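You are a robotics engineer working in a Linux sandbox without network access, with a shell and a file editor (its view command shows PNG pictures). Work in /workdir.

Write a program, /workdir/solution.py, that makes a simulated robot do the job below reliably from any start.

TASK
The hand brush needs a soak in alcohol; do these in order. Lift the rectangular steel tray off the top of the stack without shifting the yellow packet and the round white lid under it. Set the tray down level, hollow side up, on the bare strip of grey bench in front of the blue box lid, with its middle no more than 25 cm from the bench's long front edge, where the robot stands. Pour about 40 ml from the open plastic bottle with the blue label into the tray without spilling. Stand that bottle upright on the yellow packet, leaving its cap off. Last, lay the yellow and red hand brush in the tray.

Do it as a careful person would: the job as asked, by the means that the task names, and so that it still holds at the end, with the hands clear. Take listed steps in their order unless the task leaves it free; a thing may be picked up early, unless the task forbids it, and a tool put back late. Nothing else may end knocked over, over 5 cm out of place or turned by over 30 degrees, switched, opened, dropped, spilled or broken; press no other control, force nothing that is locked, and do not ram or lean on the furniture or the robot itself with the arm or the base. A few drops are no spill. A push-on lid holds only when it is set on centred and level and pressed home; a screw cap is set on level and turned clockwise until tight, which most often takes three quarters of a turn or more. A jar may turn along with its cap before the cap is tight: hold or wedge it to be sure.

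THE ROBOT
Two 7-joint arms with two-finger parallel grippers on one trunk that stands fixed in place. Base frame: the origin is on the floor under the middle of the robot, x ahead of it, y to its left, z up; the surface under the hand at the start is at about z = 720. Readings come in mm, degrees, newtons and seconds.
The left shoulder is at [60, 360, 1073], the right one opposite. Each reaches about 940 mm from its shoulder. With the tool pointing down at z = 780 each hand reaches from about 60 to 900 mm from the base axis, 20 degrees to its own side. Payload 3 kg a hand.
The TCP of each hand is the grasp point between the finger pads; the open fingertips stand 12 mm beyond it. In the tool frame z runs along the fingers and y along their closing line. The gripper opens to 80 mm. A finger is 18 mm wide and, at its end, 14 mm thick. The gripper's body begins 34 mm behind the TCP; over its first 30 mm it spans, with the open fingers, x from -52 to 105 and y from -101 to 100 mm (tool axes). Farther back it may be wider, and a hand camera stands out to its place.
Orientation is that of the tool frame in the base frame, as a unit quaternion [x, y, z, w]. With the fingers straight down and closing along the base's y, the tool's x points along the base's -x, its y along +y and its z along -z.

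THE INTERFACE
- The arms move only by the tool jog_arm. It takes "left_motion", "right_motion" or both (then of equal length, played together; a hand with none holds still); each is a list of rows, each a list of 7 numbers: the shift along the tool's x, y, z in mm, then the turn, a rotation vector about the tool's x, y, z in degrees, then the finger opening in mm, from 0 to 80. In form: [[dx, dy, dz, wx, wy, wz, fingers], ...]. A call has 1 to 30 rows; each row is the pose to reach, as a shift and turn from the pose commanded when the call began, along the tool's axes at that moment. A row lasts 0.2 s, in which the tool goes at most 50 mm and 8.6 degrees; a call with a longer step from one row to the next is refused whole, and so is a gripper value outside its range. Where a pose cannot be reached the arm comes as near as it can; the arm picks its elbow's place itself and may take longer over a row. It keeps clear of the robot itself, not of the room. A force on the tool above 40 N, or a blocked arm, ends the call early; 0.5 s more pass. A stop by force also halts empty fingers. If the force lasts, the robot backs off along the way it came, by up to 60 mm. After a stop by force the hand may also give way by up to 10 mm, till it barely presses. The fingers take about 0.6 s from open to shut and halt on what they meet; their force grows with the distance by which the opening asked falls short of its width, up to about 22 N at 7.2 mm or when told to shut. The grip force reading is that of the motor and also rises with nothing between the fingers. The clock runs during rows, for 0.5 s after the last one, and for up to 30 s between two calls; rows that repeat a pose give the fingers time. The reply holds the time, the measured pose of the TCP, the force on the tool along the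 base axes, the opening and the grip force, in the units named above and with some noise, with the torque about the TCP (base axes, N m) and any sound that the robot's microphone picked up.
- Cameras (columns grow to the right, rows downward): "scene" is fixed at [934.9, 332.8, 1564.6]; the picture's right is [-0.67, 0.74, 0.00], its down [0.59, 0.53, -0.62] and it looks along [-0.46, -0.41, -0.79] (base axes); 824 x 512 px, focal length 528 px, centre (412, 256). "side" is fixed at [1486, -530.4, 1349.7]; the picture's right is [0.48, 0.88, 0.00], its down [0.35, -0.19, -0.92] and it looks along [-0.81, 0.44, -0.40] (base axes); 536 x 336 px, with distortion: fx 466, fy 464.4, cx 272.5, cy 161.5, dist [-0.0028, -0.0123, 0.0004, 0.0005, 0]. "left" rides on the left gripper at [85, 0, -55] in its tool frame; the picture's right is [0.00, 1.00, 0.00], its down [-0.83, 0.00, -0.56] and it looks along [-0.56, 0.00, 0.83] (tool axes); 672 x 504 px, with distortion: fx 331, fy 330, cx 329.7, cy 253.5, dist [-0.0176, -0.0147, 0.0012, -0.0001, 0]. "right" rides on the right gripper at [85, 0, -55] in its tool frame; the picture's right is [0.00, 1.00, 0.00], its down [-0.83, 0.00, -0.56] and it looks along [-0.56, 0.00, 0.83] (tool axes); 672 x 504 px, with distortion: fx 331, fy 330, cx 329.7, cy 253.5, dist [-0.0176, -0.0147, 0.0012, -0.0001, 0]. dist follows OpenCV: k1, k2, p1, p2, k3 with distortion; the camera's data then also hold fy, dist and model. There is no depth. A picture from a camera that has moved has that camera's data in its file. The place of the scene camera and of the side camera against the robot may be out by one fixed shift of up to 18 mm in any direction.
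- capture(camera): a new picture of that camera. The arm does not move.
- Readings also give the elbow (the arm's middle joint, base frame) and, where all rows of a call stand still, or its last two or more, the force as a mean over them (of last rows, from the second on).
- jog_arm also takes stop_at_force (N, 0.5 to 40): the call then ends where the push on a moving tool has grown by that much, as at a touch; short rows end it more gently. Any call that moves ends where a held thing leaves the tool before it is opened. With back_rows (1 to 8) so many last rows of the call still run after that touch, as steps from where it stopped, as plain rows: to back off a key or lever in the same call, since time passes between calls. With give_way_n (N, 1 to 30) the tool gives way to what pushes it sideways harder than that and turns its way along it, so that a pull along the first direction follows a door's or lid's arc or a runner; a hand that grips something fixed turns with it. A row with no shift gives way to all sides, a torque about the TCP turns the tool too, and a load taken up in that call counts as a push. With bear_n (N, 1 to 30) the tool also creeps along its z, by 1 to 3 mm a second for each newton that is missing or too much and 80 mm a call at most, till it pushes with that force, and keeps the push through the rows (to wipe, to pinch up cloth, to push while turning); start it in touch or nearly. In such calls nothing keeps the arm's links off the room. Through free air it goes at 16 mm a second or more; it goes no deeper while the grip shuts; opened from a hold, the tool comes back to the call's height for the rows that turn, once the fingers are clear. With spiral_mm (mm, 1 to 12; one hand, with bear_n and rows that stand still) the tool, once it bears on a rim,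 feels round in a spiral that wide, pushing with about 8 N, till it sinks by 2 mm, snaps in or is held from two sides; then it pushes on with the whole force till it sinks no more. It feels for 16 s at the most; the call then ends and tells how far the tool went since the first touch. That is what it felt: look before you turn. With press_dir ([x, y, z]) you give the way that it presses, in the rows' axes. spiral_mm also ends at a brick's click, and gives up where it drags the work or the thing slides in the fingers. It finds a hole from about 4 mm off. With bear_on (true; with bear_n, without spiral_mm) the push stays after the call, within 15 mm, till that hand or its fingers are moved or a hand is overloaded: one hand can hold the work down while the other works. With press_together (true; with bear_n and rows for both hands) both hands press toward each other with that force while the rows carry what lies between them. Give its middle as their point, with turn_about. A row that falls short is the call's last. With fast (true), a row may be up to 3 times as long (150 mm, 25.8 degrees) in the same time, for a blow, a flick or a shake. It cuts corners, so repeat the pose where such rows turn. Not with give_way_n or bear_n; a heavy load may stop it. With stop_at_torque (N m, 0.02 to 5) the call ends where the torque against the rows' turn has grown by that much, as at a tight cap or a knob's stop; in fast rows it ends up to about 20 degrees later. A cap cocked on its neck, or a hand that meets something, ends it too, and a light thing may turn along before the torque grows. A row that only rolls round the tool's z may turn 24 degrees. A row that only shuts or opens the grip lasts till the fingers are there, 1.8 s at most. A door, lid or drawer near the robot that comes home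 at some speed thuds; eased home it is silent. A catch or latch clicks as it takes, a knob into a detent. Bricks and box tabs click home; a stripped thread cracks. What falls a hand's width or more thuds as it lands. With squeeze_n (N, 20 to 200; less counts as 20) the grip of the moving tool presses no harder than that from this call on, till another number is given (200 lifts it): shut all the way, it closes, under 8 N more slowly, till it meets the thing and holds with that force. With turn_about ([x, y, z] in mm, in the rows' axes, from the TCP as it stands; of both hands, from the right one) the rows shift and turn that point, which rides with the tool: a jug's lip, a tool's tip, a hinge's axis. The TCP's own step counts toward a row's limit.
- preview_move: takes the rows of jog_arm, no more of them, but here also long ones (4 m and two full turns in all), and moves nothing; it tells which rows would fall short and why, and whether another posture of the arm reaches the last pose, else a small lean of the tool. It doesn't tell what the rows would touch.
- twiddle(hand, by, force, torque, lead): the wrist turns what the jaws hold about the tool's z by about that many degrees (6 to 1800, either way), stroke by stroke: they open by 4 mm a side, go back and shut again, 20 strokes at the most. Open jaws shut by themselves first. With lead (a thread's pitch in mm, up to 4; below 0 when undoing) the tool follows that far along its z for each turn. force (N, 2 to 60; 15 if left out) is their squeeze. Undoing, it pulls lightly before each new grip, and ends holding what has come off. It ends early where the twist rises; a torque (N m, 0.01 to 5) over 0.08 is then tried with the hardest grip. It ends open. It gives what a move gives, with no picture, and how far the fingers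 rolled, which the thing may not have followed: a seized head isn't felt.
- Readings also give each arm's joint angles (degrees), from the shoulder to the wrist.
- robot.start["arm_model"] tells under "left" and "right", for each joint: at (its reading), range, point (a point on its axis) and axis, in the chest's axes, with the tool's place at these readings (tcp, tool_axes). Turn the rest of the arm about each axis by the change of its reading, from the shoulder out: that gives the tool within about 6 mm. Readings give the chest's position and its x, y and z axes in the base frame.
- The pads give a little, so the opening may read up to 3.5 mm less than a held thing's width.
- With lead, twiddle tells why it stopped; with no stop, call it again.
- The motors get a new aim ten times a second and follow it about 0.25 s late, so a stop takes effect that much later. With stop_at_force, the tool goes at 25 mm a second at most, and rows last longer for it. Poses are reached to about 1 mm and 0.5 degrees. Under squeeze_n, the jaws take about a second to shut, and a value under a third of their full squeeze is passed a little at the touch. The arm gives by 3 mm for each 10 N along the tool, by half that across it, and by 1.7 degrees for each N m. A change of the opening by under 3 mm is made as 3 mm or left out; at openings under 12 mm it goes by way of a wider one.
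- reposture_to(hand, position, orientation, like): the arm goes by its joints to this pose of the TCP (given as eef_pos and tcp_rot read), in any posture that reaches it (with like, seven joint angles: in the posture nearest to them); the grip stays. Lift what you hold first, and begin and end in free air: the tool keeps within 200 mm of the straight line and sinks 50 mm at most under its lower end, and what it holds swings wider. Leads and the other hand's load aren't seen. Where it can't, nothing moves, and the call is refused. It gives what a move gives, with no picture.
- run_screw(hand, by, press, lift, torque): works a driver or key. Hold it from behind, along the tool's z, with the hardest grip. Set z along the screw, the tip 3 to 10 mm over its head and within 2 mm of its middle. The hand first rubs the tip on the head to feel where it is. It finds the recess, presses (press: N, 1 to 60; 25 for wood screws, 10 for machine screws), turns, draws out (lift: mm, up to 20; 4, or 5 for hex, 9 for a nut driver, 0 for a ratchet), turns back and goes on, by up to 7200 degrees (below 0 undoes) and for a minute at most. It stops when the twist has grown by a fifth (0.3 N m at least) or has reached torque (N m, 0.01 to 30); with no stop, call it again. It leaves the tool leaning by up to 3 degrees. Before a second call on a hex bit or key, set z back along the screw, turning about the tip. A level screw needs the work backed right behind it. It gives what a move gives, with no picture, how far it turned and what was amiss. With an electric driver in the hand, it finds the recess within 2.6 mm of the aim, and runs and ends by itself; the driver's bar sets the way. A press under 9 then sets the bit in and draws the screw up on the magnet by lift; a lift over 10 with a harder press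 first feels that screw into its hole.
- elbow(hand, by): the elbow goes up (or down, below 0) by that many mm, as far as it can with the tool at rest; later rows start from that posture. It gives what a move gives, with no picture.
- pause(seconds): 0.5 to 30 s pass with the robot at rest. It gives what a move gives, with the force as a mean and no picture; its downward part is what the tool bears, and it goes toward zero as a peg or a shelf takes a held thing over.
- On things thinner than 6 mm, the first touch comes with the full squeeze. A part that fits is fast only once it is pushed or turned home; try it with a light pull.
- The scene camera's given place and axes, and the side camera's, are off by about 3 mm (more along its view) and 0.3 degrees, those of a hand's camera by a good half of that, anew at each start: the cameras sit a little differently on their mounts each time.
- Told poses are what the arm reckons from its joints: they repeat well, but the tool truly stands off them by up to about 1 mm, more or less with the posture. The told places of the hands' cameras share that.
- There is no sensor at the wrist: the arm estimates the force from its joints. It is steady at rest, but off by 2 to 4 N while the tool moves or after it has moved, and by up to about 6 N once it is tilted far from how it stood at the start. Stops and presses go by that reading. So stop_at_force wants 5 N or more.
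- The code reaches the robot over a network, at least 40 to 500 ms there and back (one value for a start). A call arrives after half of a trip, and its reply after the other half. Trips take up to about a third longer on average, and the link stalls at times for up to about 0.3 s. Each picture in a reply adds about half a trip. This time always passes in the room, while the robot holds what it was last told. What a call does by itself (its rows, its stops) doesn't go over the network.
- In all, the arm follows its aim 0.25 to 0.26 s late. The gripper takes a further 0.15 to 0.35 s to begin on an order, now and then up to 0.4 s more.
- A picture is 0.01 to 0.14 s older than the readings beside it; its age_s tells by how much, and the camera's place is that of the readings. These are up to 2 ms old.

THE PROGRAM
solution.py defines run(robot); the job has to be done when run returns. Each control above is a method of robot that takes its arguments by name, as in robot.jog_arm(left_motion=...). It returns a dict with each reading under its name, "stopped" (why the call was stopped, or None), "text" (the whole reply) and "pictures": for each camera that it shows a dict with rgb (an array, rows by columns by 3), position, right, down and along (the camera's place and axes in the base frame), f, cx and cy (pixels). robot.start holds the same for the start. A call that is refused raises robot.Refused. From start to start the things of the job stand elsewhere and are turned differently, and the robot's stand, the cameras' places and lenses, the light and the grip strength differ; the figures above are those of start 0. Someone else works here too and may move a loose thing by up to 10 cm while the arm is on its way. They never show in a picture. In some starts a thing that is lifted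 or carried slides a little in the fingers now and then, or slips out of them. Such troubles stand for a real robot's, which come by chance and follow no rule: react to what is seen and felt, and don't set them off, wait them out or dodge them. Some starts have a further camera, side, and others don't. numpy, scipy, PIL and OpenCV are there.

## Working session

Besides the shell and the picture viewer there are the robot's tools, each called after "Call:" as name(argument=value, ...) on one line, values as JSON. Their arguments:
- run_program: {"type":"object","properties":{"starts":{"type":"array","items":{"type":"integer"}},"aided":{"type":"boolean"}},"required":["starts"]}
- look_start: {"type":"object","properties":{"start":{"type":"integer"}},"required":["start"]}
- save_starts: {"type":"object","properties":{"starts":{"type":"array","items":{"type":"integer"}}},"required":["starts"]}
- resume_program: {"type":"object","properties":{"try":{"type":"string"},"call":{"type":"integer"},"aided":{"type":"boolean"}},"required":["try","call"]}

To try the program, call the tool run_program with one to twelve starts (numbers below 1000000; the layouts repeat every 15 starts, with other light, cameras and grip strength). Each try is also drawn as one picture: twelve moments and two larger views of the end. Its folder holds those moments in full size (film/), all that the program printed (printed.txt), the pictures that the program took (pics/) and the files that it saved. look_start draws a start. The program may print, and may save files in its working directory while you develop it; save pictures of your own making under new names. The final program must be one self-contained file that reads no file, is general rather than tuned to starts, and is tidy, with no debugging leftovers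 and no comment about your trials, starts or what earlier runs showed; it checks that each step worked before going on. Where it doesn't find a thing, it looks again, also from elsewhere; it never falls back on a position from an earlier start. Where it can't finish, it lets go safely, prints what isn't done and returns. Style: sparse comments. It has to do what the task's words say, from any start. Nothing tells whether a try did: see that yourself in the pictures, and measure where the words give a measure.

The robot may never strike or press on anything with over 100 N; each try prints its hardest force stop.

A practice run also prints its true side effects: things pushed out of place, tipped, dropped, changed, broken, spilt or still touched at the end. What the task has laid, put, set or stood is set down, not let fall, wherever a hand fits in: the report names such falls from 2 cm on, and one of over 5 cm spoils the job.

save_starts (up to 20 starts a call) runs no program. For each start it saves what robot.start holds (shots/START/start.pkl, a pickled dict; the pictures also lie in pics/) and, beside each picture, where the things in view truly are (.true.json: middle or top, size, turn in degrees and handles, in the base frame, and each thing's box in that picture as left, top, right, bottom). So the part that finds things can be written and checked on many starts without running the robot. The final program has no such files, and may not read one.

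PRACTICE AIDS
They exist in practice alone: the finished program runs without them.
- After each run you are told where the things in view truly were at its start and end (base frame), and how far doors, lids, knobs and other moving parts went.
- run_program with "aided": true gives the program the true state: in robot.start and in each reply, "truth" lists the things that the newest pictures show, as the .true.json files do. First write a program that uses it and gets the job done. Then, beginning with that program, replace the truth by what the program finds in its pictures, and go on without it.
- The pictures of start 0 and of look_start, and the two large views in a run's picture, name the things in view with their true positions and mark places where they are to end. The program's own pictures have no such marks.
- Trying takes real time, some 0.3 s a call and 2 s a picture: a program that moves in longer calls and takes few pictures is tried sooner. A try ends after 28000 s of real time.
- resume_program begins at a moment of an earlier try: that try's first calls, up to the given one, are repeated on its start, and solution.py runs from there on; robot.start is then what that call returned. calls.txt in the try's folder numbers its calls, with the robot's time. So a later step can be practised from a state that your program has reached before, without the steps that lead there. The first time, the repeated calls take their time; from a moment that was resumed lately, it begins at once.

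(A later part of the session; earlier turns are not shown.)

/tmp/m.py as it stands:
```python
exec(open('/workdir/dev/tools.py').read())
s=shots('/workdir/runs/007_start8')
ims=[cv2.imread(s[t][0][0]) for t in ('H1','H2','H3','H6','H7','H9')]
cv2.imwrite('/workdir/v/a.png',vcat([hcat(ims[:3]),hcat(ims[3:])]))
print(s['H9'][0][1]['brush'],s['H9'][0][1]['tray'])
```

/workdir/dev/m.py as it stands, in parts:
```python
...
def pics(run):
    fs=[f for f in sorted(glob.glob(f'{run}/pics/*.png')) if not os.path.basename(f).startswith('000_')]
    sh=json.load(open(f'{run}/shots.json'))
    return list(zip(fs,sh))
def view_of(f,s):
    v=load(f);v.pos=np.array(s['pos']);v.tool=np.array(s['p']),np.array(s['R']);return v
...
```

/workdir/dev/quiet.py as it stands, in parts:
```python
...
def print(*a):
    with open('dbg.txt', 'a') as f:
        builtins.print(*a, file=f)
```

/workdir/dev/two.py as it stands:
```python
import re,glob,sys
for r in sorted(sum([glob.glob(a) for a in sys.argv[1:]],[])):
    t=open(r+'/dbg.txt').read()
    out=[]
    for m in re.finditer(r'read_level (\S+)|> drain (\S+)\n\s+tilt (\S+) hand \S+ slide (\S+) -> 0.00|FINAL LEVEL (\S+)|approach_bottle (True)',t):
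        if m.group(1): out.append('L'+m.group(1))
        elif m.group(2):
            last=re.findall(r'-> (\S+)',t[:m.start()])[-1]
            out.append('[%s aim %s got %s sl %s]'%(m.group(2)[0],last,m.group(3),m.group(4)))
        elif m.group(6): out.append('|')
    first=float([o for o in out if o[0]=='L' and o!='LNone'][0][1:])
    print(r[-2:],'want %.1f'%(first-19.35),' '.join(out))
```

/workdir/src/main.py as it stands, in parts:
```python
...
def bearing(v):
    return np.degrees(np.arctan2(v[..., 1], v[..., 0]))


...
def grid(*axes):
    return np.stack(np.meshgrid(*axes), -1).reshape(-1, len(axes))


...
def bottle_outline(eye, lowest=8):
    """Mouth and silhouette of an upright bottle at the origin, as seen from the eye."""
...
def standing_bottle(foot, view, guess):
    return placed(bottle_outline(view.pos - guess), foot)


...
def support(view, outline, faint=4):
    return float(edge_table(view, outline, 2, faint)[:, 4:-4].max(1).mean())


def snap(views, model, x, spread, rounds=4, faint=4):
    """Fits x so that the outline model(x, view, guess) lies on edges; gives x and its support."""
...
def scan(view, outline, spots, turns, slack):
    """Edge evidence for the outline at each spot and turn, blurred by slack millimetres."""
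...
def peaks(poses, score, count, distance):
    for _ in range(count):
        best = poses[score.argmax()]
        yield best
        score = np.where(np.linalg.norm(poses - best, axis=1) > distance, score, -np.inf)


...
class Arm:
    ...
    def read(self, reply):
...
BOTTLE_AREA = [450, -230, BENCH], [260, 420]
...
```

```bash
cd /workdir; cat runs/036_start103/dbg.txt | cut -c1-150; python3 dev/two.py 'runs/036_start10[24-9]' 'runs/036_start11*'; ls runs/036_start103/pics/*.png | xargs -n1 basename | tr '\n' ' '; cat dev/m.py; python3 - <<'E'
import glob,cv2,numpy as np
fs=[f for f in sorted(glob.glob('/workdir/runs/036_start103/pics/*_right.png')) if '000_' not in f]
ims=[cv2.resize(cv2.imread(f),None,fx=0.8,fy=0.8,interpolation=cv2.INTER_AREA) for f in fs]
cv2.imwrite('/workdir/v/s103.png',np.vstack([np.hstack(ims[:2]),np.hstack(ims[2:4])]))
E
```

```text
0 l __init__ [621, 175, 1039] q=[12, 9, 7, 112, -1, 59, 19] w=80.1 
0 r __init__ [631, -284, 1039] q=[6, 6, 2, 115, 0, 58, 8] w=80.1 
2 r travel [400, -582, 1006] q=[-36, 21, -19, 116, 42, 118, 23] w=80.1 
5 l travel [401, 61, 1039] q=[21, -9, 17, 132, 11, 67, 32] w=80.1 
    pic 1 left
    pic 2 right
7 r travel [506, -449, 984] q=[-23, 28, -8, 105, 40, 116, 26] w=80.1 
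10 l travel [421, 20, 1000] q=[29, -7, 13, 140, 16, 40, -60] w=80.1 
    pic 3 left
    pic 4 right
    snap calibrate ([0.55, -0.51, -2.09], 0.37)
    snap calibrate ([0.48, -2.17, 4.43], 0.59)
  > find_tray ([380.02, -0.94, 780.95], R[-89.7, 1.7, 2.3])
  > find_front_edge ([241.02, -0.94, 720.0], [1.0, 0.0, 0.0])
  > find_bottle None
    fits [0.63, 0.59, 0.34, 0.34, 0.33]
16 r travel [343, -672, 1024] q=[-44, 15, -28, 122, 50, 111, 29] w=80.1 
20 l travel [500, -40, 1071] q=[29, 8, 14, 108, -2, 64, -1] w=80.1 
    pic 5 left
    pic 6 right
  > find_tray ([379.84, -2.13, 778.33], R[-89.7, 0.3, 0.3])
  > find_front_edge ([238.84, -2.13, 720.0], [1.0, 0.0, 0.0])
  > find_bottle None
    fits [0.47, 0.47, 0.47, 0.21, 0.2]
27 r travel [424, -395, 1036] q=[-24, -5, -12, 145, 58, 98, 34] w=80.1 
30 l travel [480, 200, 1070] q=[13, -19, 8, 141, 2, 54, 9] w=80.1 
    pic 7 left
    pic 8 right
  > find_tray None
  > find_bottle [345.68, -384.82, 719.94]
02 want 41.4 | L60.75 [T aim 87.17 got 87.07 sl 0.02] L41.00 L41.25
04 want 55.6 | L75.00 [T aim 83.34 got 83.56 sl 0.15] L58.00 L58.75
05 want 55.1 | L74.50 [T aim 83.44 got 84.01 sl 0.09] L53.25 L54.25
06 want 47.4 | L66.75 [T aim 85.65 got 85.96 sl 0.26] L45.25 L45.75
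07 want 51.9 | L71.25 [F aim 64.62 got 63.38 sl 1.49] L70.00 L71.75 | [T aim 84.47 got 84.78 sl 0.25] L49.50 L50.75
08 want 39.4 | L58.75 [T aim 87.46 got 87.73 sl -0.02] L41.00 L41.00
09 want 43.4 | L62.75 [T aim 86.61 got 86.82 sl 0.02] L46.00 L46.00
10 want 49.9 | L69.25 [T aim 84.82 got 85.34 sl -0.06] L49.25 L49.25
11 want 46.4 | L65.75 [T aim 85.66 got 85.81 sl 0.09] L49.00 L49.75
000_left.png 000_right.png 000_scene.png 000_side.png 003_left.png 004_right.png 008_left.png 009_right.png 014_left.png 015_right.png 019_left.png 020_right.png import sys,json,glob,pickle,os
exec(open('/workdir/src/main.py').read())
np.set_printoptions(precision=1,suppress=True,linewidth=200)
def loadpic(f):
    d=json.load(open(f[:-4]+'.json'));d['rgb']=cv2.imread(f)[:,:,::-1];return d
def load(f): return View(loadpic(f))
def pics(run):
    fs=[f for f in sorted(glob.glob(f'{run}/pics/*.png')) if not os.path.basename(f).startswith('000_')]
    sh=json.load(open(f'{run}/shots.json'))
    return list(zip(fs,sh))
def view_of(f,s):
    v=load(f);v.pos=np.array(s['pos']);v.tool=np.array(s['p']),np.array(s['R']);return v
def hcat(ims):
    H=max(i.shape[0] for i in ims)
    return np.hstack([cv2.copyMakeBorder(i,0,H-i.shape[0],0,0,0) for i in ims])
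def vcat(ims):
    W=max(i.shape[1] for i in ims)
    return np.vstack([cv2.copyMakeBorder(i,0,0,0,W-i.shape[1],0) for i in ims])
def dots(v,pts,im=None,col=(0,255,0)):
    im=np.ascontiguousarray(v.rgb[:,:,::-1]).astype(np.uint8) if im is None else im
    for p in v.project(pts[:,:3]): cv2.circle(im,tuple(np.round(p).astype(int).tolist()),1,col,-1)
    return im
```

View /workdir/v/s103.png

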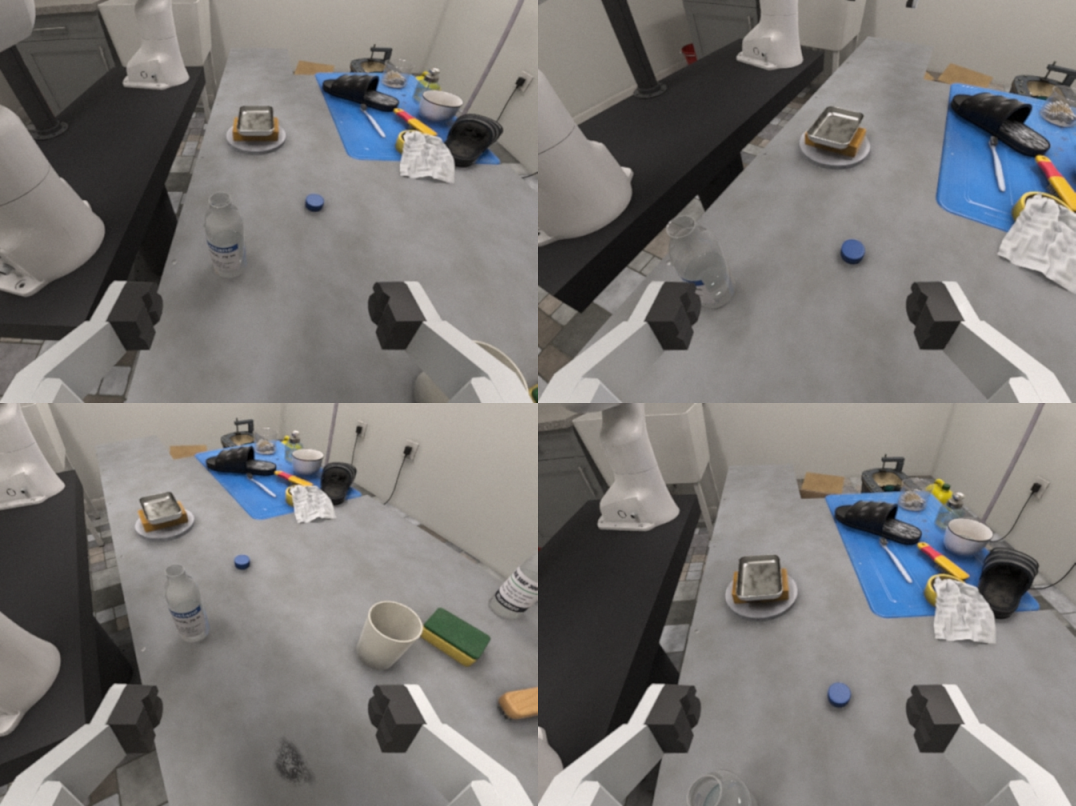

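```bash
cd /workdir; cat > /tmp/a.py <<'E'
exec(open('/workdir/dev/m.py').read())
P=pics('runs/036_start103'); V=[view_of(f,s) for f,s in P]
for i,e in ((1,[0.48,-2.17,4.43]),(3,[0.48,-2.17,4.43])): V[i].pos+=np.array(e)@V[i].axes
T=np.array([346,-385,720.])
print('own fits',[ (np.round(x-T,1).tolist(),round(f,2)) for x,f in (snap([v],standing_bottle,T,[3,3,.3]) for v in V)])
for views in (V[:4],V[2:6],V[4:8]):
    near,reach=BOTTLE_AREA
    spots = grid(*(c + np.arange(-r, r, 3.0) for c, r in zip(near, reach)), [near[2]])
    S=[scan(view, bottle_outline(np.array([350, 0, view.pos[2] - near[2]]))[::3], spots, bearing(view.pos - spots), 1.4) for view in views]
    score=sum(S); close=np.linalg.norm(spots-T,axis=1)<8
    print('score at truth %.2f'%score[close].max(),[round(float(s[close].max()),2) for s in S],'best',[(p[:2].tolist(),round(float(score[np.all(spots==p,1)][0]),2)) for p in peaks(spots,score,8,12)])
    foot=snap(views,standing_bottle,spots[close][score[close].argmax()],[3,3,.5],rounds=3)[0]
    print('  ',foot-T,[round(support(v,standing_bottle(foot,v,foot)),2) for v in views])
E
python3 /tmp/a.py
```

```text
own fits [([1.7, -0.6, -0.1], np.float64(0.0)), ([-2.1, 1.8, -2.0], np.float64(0.3)), ([1.9, 0.5, -1.1], np.float64(0.43)), ([0.0, -0.9, 2.2], np.float64(0.21)), ([4.6, 0.8, -1.5], np.float64(0.34)), ([-0.9, 1.9, -1.6], np.float64(0.29)), ([1.7, -0.6, -0.1], np.float64(0.0)), ([0.0, -0.3, 1.0], np.float64(0.2))]
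score at truth 0.76 [-0.0, 0.34, 0.39, 0.26] best [([346.0, -386.0], 0.76), ([391.0, 46.0], 0.53), ([358.0, 37.0], 0.45), ([313.0, -20.0], 0.43), ([313.0, 22.0], 0.43), ([343.0, -425.0], 0.41), ([313.0, 7.0], 0.41), ([367.0, 49.0], 0.4)]
   [ 0.3 -1.1  1.1] [0.0, 0.2, 0.21, 0.19]
score at truth 0.88 [0.39, 0.26, 0.33, 0.33] best [([346.0, -386.0], 0.88), ([346.0, -407.0], 0.66), ([343.0, -425.0], 0.55), ([445.0, 19.0], 0.51), ([340.0, -437.0], 0.49), ([340.0, -455.0], 0.47), ([400.0, -407.0], 0.45), ([343.0, -374.0], 0.44)]
   [ 1.5 -1.  -1.7] [0.43, 0.08, 0.17, 0.1]
score at truth 0.61 [0.33, 0.33, -0.0, 0.2] best [([346.0, -386.0], 0.61), ([445.0, 19.0], 0.52), ([448.0, 1.0], 0.47), ([394.0, 1.0], 0.44), ([397.0, 31.0], 0.43), ([448.0, -32.0], 0.43), ([397.0, -26.0], 0.43), ([346.0, -407.0], 0.41)]
   [-0.3  0.2 -0.1] [0.08, 0.27, 0.0, 0.21]
```

```bash
cd /workdir; ls; wc -l src/main.py; sed -n 1,420p src/main.py
```

```text
build.sh
dev
pics
runs
shots
solution.py
src
start0
v
1118 src/main.py
"""Takes the tray off the stack, pours alcohol into it, stands the bottle on the packet and lays the brush in."""
import math

import cv2
import numpy as np
from scipy.ndimage import gaussian_filter1d, median_filter
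from scipy.spatial.transform import Rotation as Rot

UP = np.array([0, 0, 1.0])
BENCH = 720.0
PACKET_TOP = BENCH + 42
RIM_HEIGHT = 17
BRUSH_TOP = 22
DOSE_ML = 40

# The bottle's outer radius over its height.
PROFILE = np.array([[0, 24], [3, 26.9], [105, 26.9], [122, 22], [132.3, 14], [150, 14]])
WALL = 1.25
ML_PER_MM = math.pi * (26.9 - WALL) ** 2 / 1000
LEVELS = np.arange(12, 110, 0.25)
LABEL_TOP = 88.8


class Failed(Exception):
    pass


class Dropped(Failed):
    pass


class Retake(Failed):
    """The bottle has to be put back and taken anew."""


# ---------------------------------------------------------------- geometry

def unit(v):
    return np.asarray(v, float) / np.linalg.norm(v)


def flat(degrees):
    return np.array([math.cos(math.radians(degrees)), math.sin(math.radians(degrees)), 0])


def bearing(v):
    return np.degrees(np.arctan2(v[..., 1], v[..., 0]))


def at_height(p, z):
    return np.array([p[0], p[1], z], float)


def apart(a, b):
    return math.hypot(a[0] - b[0], a[1] - b[1])


def wrapped(degrees, period=360):
    return (degrees + period / 2) % period - period / 2


def rot(axis, degrees):
    return Rot.from_rotvec(unit(axis) * degrees, degrees=True).as_matrix()


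def tilt_of(R):
    return math.degrees(math.acos(min(1, R[2, 2])))


def grid(*axes):
    return np.stack(np.meshgrid(*axes), -1).reshape(-1, len(axes))


def downward(heading, swing=0):
    """Fingers down and swung toward the heading; the camera looks that way."""
    return rot(UP, heading) @ rot([0, 1, 0], -swing) @ np.diag([-1, 1, -1])


def sideways(heading, dip):
    """Fingers toward the heading, with the camera on top."""
    return downward(heading + 180, dip - 90)


def looking(eye, target):
    d = unit(np.subtract(target, eye))
    R = sideways(bearing(d), -math.degrees(math.asin(d[2])) - 34)
    return eye - R @ [85, 0, -55], R


def hand_gap(p, R, opening, points):
    """Least distance from the points to the fingers and the gripper's body."""
    d = (points - p) @ R
    half = opening / 2 + 16
    boxes = ([-10, -half, -34], [10, half, 12]), ([-52, -101, -250], [105, 101, -34])
    return min(np.linalg.norm(np.maximum(np.maximum(lo - d, d - hi), 0), axis=1).min() for lo, hi in boxes)


# ---------------------------------------------------------------- pictures

def sample(image, uv):
    count = uv.size // 2
    rows = np.zeros((-(-count // 1024) * 1024, 2), np.float32)
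    rows[:count] = uv.reshape(-1, 2)
    values = cv2.remap(image, rows.reshape(-1, 1024, 2), None, cv2.INTER_CUBIC)
    return values.reshape(len(rows), -1)[:count].reshape(uv.shape[:-1] + image.shape[2:])


class View:
    def __init__(self, picture):
        self.rgb = np.asarray(picture['rgb'], np.float32)
        self.axes = np.array([picture['right'], picture['down'], picture['along']], float)
        self.pos = np.array(picture['position'], float)
        self.focal = np.array([picture['f'], picture.get('fy', picture['f'])], float)
        self.centre = np.array([picture['cx'], picture['cy']], float)
        self.dist = picture.get('dist', [0] * 5)
        self.grey = self.rgb.mean(2)
        smooth = cv2.GaussianBlur(np.log(self.grey + 25), (0, 0), 0.8)
        slopes = np.dstack([cv2.Sobel(smooth, cv2.CV_32F, 1, 0), cv2.Sobel(smooth, cv2.CV_32F, 0, 1)])
        # In units of the picture's grain.
        self.slopes = slopes / max(np.percentile(np.linalg.norm(slopes, axis=2), 35), 0.005)

    def project(self, points):
        q = (points - self.pos) @ self.axes.T
        x, y = (np.clip(q[..., i] / np.maximum(q[..., 2], 1e-3), -1.6, 1.6) for i in (0, 1))
        k1, k2, p1, p2, k3 = self.dist
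        r2 = x * x + y * y
        gain = 1 + r2 * (k1 + r2 * (k2 + r2 * k3))
        u = x * gain + 2 * p1 * x * y + p2 * (r2 + 2 * x * x)
        v = y * gain + 2 * p2 * x * y + p1 * (r2 + 2 * y * y)
        return np.stack([u, v], -1) * self.focal + self.centre

    def coloured(self, names):
        rgb = cv2.GaussianBlur(self.rgb, (0, 0), 0.8) + 8
        neutral = np.median(rgb[np.ptp(rgb, axis=2) < 0.3 * rgb.max(2)], 0)
        r, g, b = np.moveaxis(rgb / neutral, 2, 0)
        masks = dict(red=(r > 1.75 * g) & (r > 1.4 * b) & (g < 1.35 * b) & (r > 0.4),
                     yellow=(g > 1.35 * b) & (r > 1.7 * b) & (r > g) & (r > 0.3),
                     blue=(b > 1.6 * r) & (b > 1.15 * g) & (b > 0.3))
        return np.any([masks[name] for name in names], 0).astype(np.float32)

    def patches(self, names, centre, reach, step):
        """The largest patches of these colours, as points on the level of the centre."""
        span = np.arange(-reach, reach, step)
        spots = centre + grid(span, span, [0])
        mask = sample(self.coloured(names), self.project(spots)).reshape(len(span), -1) > 0.5
        _, labels, stats, _ = cv2.connectedComponentsWithStats(mask.astype(np.uint8))
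        largest = 1 + np.argsort(-stats[1:, 4])[:10]
        return [spots[labels.ravel() == k] for k in largest if stats[k, 4] * step ** 2 > 200]


# ---------------------------------------------------------------- outlines
# Rows of point, tangent and the brighter side (1 right, -1 left, 0 either).

def line(a, b, count, bright=0):
    return np.c_[np.linspace(a, b, count), np.tile([*unit(np.subtract(b, a)), bright], (count, 1))]


def arc(radius, z, degrees, bright=0):
    c, s = np.cos(np.radians(degrees)), np.sin(np.radians(degrees))
    return np.c_[radius * c, radius * s, np.full_like(c, z), -s, c, np.zeros_like(c), np.full_like(c, bright)]


def placed(outline, p, R=np.eye(3)):
    return np.c_[outline[:, :3] @ R.T + p, outline[:, 3:6] @ R.T, outline[:, 6]]


def rim_outline(length, width, corner):
    a, b = length / 2 - corner, width / 2 - corner
    quarters = [np.vstack([line([x + corner, -y, 0], [x + corner, y, 0], int(y / 3), 1),
                           placed(arc(corner, 0, [22.5, 45, 67.5], 1), [x, y, 0])]) for x, y in ((a, b), (b, a)) * 2]
    return np.vstack([placed(quarter, 0, rot(UP, 90 * k)) for k, quarter in enumerate(quarters)])


RIM = rim_outline(126.4, 86.5, 12.5)
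OPEN_PADS = np.vstack([line(np.multiply(a, [1, s, 1]), np.multiply(b, [1, s, 1]), 7, -s) for s in (1, -1) for a, b in (
    ((9, 43, 9.6), (9, 47, 9.6)), ((9, 49, 7), (9, 49, -4)),
    ((7, 47.35, -6), (-7, 47.35, -6)), ((-9, 46, -4.9), (-9, 42, -4.9)))])


def bottle_outline(eye, lowest=8):
    """Mouth and silhouette of an upright bottle at the origin, as seen from the eye."""
    ring = np.arange(-66, 294, 12.0)
    parts = [arc(12.65, 150, ring, 1), arc(13.95, 150, ring[:12], -1), arc(13.95, 150, ring[12:])]
    z, r = PROFILE.T
    slope = np.diff(r) / np.diff(z)
    for i in range(1, len(slope)):
        below, above = np.degrees(np.arccos(np.clip(
            (r[i] + slope[i - 1:i + 1] * (eye[2] - z[i])) / math.hypot(eye[0], eye[1]), -1, 1)))
        for side in (1, -1):
            parts.append(arc(r[i], z[i], side * np.arange(below + 3, above, 6.0)))
            if 0 < above < 180:
                ends = [r[k] * flat(side * above) + z[k] * UP for k in (i, i + 1)]
                parts.append(line(*ends, int(z[i + 1] - z[i]) // 3 + 2)[1:-1])
    outline = np.vstack(parts)
    return placed(outline[outline[:, 2] > lowest], 0, rot(UP, bearing(eye)))


def standing_bottle(foot, view, guess):
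    return placed(bottle_outline(view.pos - guess), foot)


def tray_pose(x):
    return x[:3], Rot.from_euler('ZYX', x[3:], degrees=True).as_matrix()


def posed_rim(x, view, guess):
    return placed(RIM, *tray_pose(x))


# ---------------------------------------------------------------- fitting

def normals(view, outline):
    uv = view.project(outline[:, :3])
    t = view.project(outline[:, :3] + 0.1 * outline[:, 3:6]) - uv
    t /= np.linalg.norm(t, axis=1, keepdims=True) + 1e-9
    return uv, np.c_[-t[:, 1], t[:, 0]]


def edge_table(view, outline, reach, faint):
    """For each point and each quarter pixel across the outline: how clear an edge peaks there, from 0 to 1."""
    uv, n = normals(view, outline)
    g = sample(view.slopes, uv[:, None] + np.arange(-4 * reach, 4 * reach + 1)[:, None] / 4 * n[:, None])
    across = g[..., 0] * n[:, :1] + g[..., 1] * n[:, 1:]
    along = np.abs(g[..., 0] * n[:, 1:] - g[..., 1] * n[:, :1])
    across = np.where(outline[:, 6:] == 0, np.abs(across), across * outline[:, 6:])
    peak = across >= cv2.dilate(across, np.ones((1, 9), np.uint8))
    return peak * np.maximum(across - 1.5 * along, 0) / (np.abs(across) + faint)


def support(view, outline, faint=4):
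    return float(edge_table(view, outline, 2, faint)[:, 4:-4].max(1).mean())


def snap(views, model, x, spread, rounds=4, faint=4):
    """Fits x so that the outline model(x, view, guess) lies on edges; gives x and its support."""
    rng = np.random.default_rng(0)
    x = np.array(x, float)
    for k in range(rounds):
        sigma = np.array(spread) * 0.4 ** k
        outlines = [model(x, view, x) for view in views]
        blocks = []
        for view, outline in zip(views, outlines):
            uv, n = normals(view, outline)
            nudged = [view.project(model(x + d / 20, view, x)[:, :3]) for d in np.diag(sigma)]
            blocks.append(20 * ((nudged - uv) * n).sum(2).T)
        J = np.vstack(blocks)
        reach = int(np.clip(3 * np.percentile(np.linalg.norm(J, axis=1), 90), 5, 120))
        table = np.vstack([edge_table(view, outline, reach, faint) for view, outline in zip(views, outlines)])
        table[:, [0, -1]] = 0
        mean, cov = np.zeros(len(x)), np.eye(len(x))
        for i in range(10):
            blur = 4 * max(0.6, 0.15 * np.sqrt(np.median((J @ cov * J).sum(1))))
            smooth = np.minimum(cv2.GaussianBlur(table, (0, 1), blur) * blur * 2.5, 1)
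            tries = np.vstack([mean, rng.multivariate_normal(mean, cov, 400 if i else 3000)])
            columns = np.clip((tries @ J.T + reach) * 4 + 0.5, 0, 8 * reach).astype(int)
            best = tries[np.argsort(-smooth[np.arange(len(J)), columns].sum(1))[:25]]
            cov = 0.75 * np.cov(best.T, bias=True) + 0.2 * cov
            mean = best[0] if i < 6 else best.mean(0)
        x = x + mean * sigma
    return x, np.mean([support(view, model(x, view, x), faint) for view in views])


def scan(view, outline, spots, turns, slack):
    """Edge evidence for the outline at each spot and turn, blurred by slack millimetres."""
    g = (view.slopes @ [1, 1j]) ** 2
    g /= np.abs(g) + 25
    blur = slack * view.focal[0] / np.linalg.norm(spots.mean(0) - view.pos)
    field = cv2.GaussianBlur(np.dstack([g.real, g.imag]).astype(np.float32), (0, 0), blur)

    def seen(points, part):
        xy = np.exp(1j * np.radians(turns[part, None])) * (points[:, :2] @ [1, 1j])
        return view.project(spots[part, None] + np.dstack([xy.real, xy.imag, np.broadcast_to(points[:, 2], xy.shape)]))

    scores = []
    for part in np.array_split(np.arange(len(spots)), len(spots) // 5000 + 1):
        uv = seen(outline[:, :3], part)
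        direction = np.angle((seen(outline[:, :3] + outline[:, 3:6], part) - uv) @ [1, 1j])
        scores.append(-(sample(field, uv) @ [1, 1j] * np.exp(-2j * direction)).real.mean(1))
    return np.concatenate(scores)


def peaks(poses, score, count, distance):
    for _ in range(count):
        best = poses[score.argmax()]
        yield best
        score = np.where(np.linalg.norm(poses - best, axis=1) > distance, score, -np.inf)


# ---------------------------------------------------------------- finding things

def find_tray(views, near, reach, heights, least=0.38):
    """Middle and axes of the tray's rim."""
    span = np.arange(-reach, reach, 5.0)
    poses = grid(near[0] + span, near[1] + span, heights, np.arange(-180, 0, 10.0))
    score = sum(scan(view, RIM[::4], poses[:, :3], poses[:, 3], 2.2) for view in views)
    fits = [snap(views, posed_rim, [*pose, 0, 0], [3, 3, 3, 3, lean, lean], faint=10)
            for pose in peaks(poses, score, 6, 15) for lean in ((0.5, 6) if len(heights) > 1 else (0.5,))]
    x, fit = max(fits, key=lambda f: f[1])
    return tray_pose(x) if fit > least else None


def find_bottle(views, near, reach):
    spots = grid(*(c + np.arange(-r, r, 3.0) for c, r in zip(near, reach)), [near[2]])
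    score = sum(scan(view, bottle_outline(np.array([350, 0, view.pos[2] - near[2]]))[::3],
                     spots, bearing(view.pos - spots), 1.4) for view in views)
    fits = [snap(views, standing_bottle, spot, [3, 3, 0.5], rounds=3)[0] for spot in peaks(spots, score, 8, 12)]
    best_two = [np.sort([support(view, standing_bottle(foot, view, foot)) for view in views])[-2:] for foot in fits]
    k = np.mean(best_two, 1).argmax()
    return fits[k] if best_two[k].mean() > 0.24 and best_two[k][0] > 0.17 else None


def find_packet(view, near):
    for points in view.patches(['yellow'], at_height(near, PACKET_TOP - 15), 190, 1.5):
        middle, size, _ = cv2.minAreaRect(points[:, :2].astype(np.float32))
        if 70 < min(size) < 135 and 105 < max(size) < 160:
            return at_height(middle, PACKET_TOP)
    return None


def find_brush(view, near, reach):
    """Middle of the red grip, on the level of near, and the direction of the head."""
    step = max(1.0, reach / 250)
    warm = view.patches(['red', 'yellow'], near, reach, step)
    for red in view.patches(['red'], near, reach, step):
        grip = red.mean(0)
        around, body = np.vstack(warm) - grip, red
        for _ in range(3):
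            head = np.linalg.svd(body - body.mean(0), full_matrices=False)[2][0]
            strip = around[(np.abs(around @ np.cross(UP, head)) < 22) & (np.abs(around @ head) < 110)]
            head *= 1 if (strip @ head).sum() > 0 else -1
            body = strip[strip @ head > -60]
        if 450 < len(red) * step ** 2 < 2800 and np.ptp(body @ head) > 110 and len(body) > 1.6 * len(red):
            return grip, head
    return None


def find_front_edge(views, stack):
    """The point of the bench's front edge beside the stack, and the direction across the bench."""
    edge = line([0, -300, 0], [0, 300, 0], 60)
    poses = grid(stack[0] - np.arange(85, 330, 2.0), [stack[1]], [BENCH], np.arange(-20, 20, 0.5))
    score = np.mean([scan(view, edge, poses[:, :3], poses[:, 3], 2.0) for view in views], 0)
    nearest = poses[score > 0.85 * score.max(), 0].max()
    best = np.argmax(score * (poses[:, 0] > nearest - 12))
    return (poses[best, :3], flat(poses[best, 3])) if score[best] > 0.25 else None


# ---------------------------------------------------------------- the liquid

def level_signs(view, foot, axis=UP):
    """For each of LEVELS on the bottle's far wall: how clearly it gets darker below, and how much it glints."""
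    turns = np.arange(-85, 86.0)
    wall = arc(26.9 - WALL, 0, bearing(foot - view.pos) + turns)[:, :3]
    uv = view.project(foot + wall + LEVELS[:, None, None] * axis / axis[2])
    t = np.gradient(uv, axis=1)
    n = np.dstack([-t[..., 1], t[..., 0]]) / (np.linalg.norm(t, axis=2, keepdims=True) + 1e-9)
    n *= np.sign((n * np.gradient(uv, axis=0)).sum(2, keepdims=True))
    darker = np.clip((sample(view.slopes, uv) * n).sum(2), -2, 3)
    rows, columns = np.mgrid[:len(LEVELS), :len(turns)].astype(np.float32)
    step = np.max([cv2.remap(darker, columns, rows + np.float32(slant * turns / 55), cv2.INTER_LINEAR)[:, 30:-30].mean(1)
                   for slant in range(-6, 7, 2)], 0)
    step = (step - median_filter(step, 49)) * np.where(np.abs(LEVELS - LABEL_TOP) < 2.5, 0.4, 1)

    grey = cv2.GaussianBlur(view.grey, (0, 0), 0.6)
    ground = sample(cv2.morphologyEx(grey, cv2.MORPH_OPEN, np.ones((5, 5), np.uint8)), uv)
    bright = sample(grey, uv) - ground
    unprinted = cv2.erode(ground, np.ones((21, 9), np.uint8)) > 0.75 * np.median(ground)
    glint = gaussian_filter1d((np.clip((bright - 3 * np.median(bright) - 5) / 12, 0, 1) * unprinted).mean(1), 4)
    return np.array([step, np.tanh(np.roll(glint - median_filter(glint, 81), 3) / 0.05)])


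def read_level(signs, lowest=26, highest=105):
    """The liquid's level, or None where no height stands out."""
    step, glint = np.mean(signs, 0)
    score = (step + 2 * glint) * ((LEVELS > lowest) & (LEVELS < highest))
    close = np.abs(LEVELS - LEVELS[score.argmax()])
    if score.max() < max(1.0, 1.3 * score[close > 5].max()):
        return None
    return LEVELS[np.argmax((gaussian_filter1d(step, 1.5) + 0.5 * glint) * (close <= 2))]


def tilt_leaving(level):
    """The tilt at which the bottle drains down to this level."""
    z = np.arange(1.5, 150, 0.25)
    r = np.interp(z, *PROFILE.T) - WALL
    tilts = np.arange(100, 60, -0.5)
    depth = np.clip(((150 - z) / np.tan(np.radians(tilts[:, None])) - r[-1]) / r, -1, 1)
    ml = (r * r * (np.arcsin(depth) + depth * np.sqrt(1 - depth ** 2) + np.pi / 2)).sum(1) * 0.25e-3
    # The flow dies away while the liquid still stands a little above the lip, more so at steep tilts.
    return np.interp(1.12 * level - 9.9, z[0] + ml / ML_PER_MM, tilts)


# ---------------------------------------------------------------- the arms

class Chain:
    def __init__(self, start, hand):
        model = start['arm_model'][hand]
        chest, origin = np.array(start['chest axes']).T, np.array(start['chest position'])
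        self.at = np.array(model['at'])
        self.low, self.high = np.array(model['range']).T
        self.points = np.array(model['point']) @ chest.T + origin
        self.axes = np.array([unit(chest @ axis) for axis in model['axis']])
        self.tcp = chest @ model['tcp'] + origin
        self.R = Rot.from_matrix(chest @ np.array(model['tool_axes']).T).as_matrix()

    def forward(self, q):
        R, shift, points, axes = np.eye(3), np.zeros(3), [], []
        turns = Rot.from_rotvec(self.axes * (q - self.at)[:, None], degrees=True).as_matrix()
        for point, axis, turn in zip(self.points, self.axes, turns):
            points.append(R @ point + shift)
            axes.append(R @ axis)
            shift = shift + R @ (point - turn @ point)
            R = R @ turn
        return R @ self.tcp + shift, R @ self.R, np.array(points), np.array(axes)

    def solve(self, p, R, rest):
        """Joint angles near rest for this pose, and whether they reach it."""
        q = np.array(rest, float)
        middle, half = (self.low + self.high) / 2, (self.high - self.low) / 2
        for k in range(60):
            tcp, frame, points, axes = self.forward(q)
```

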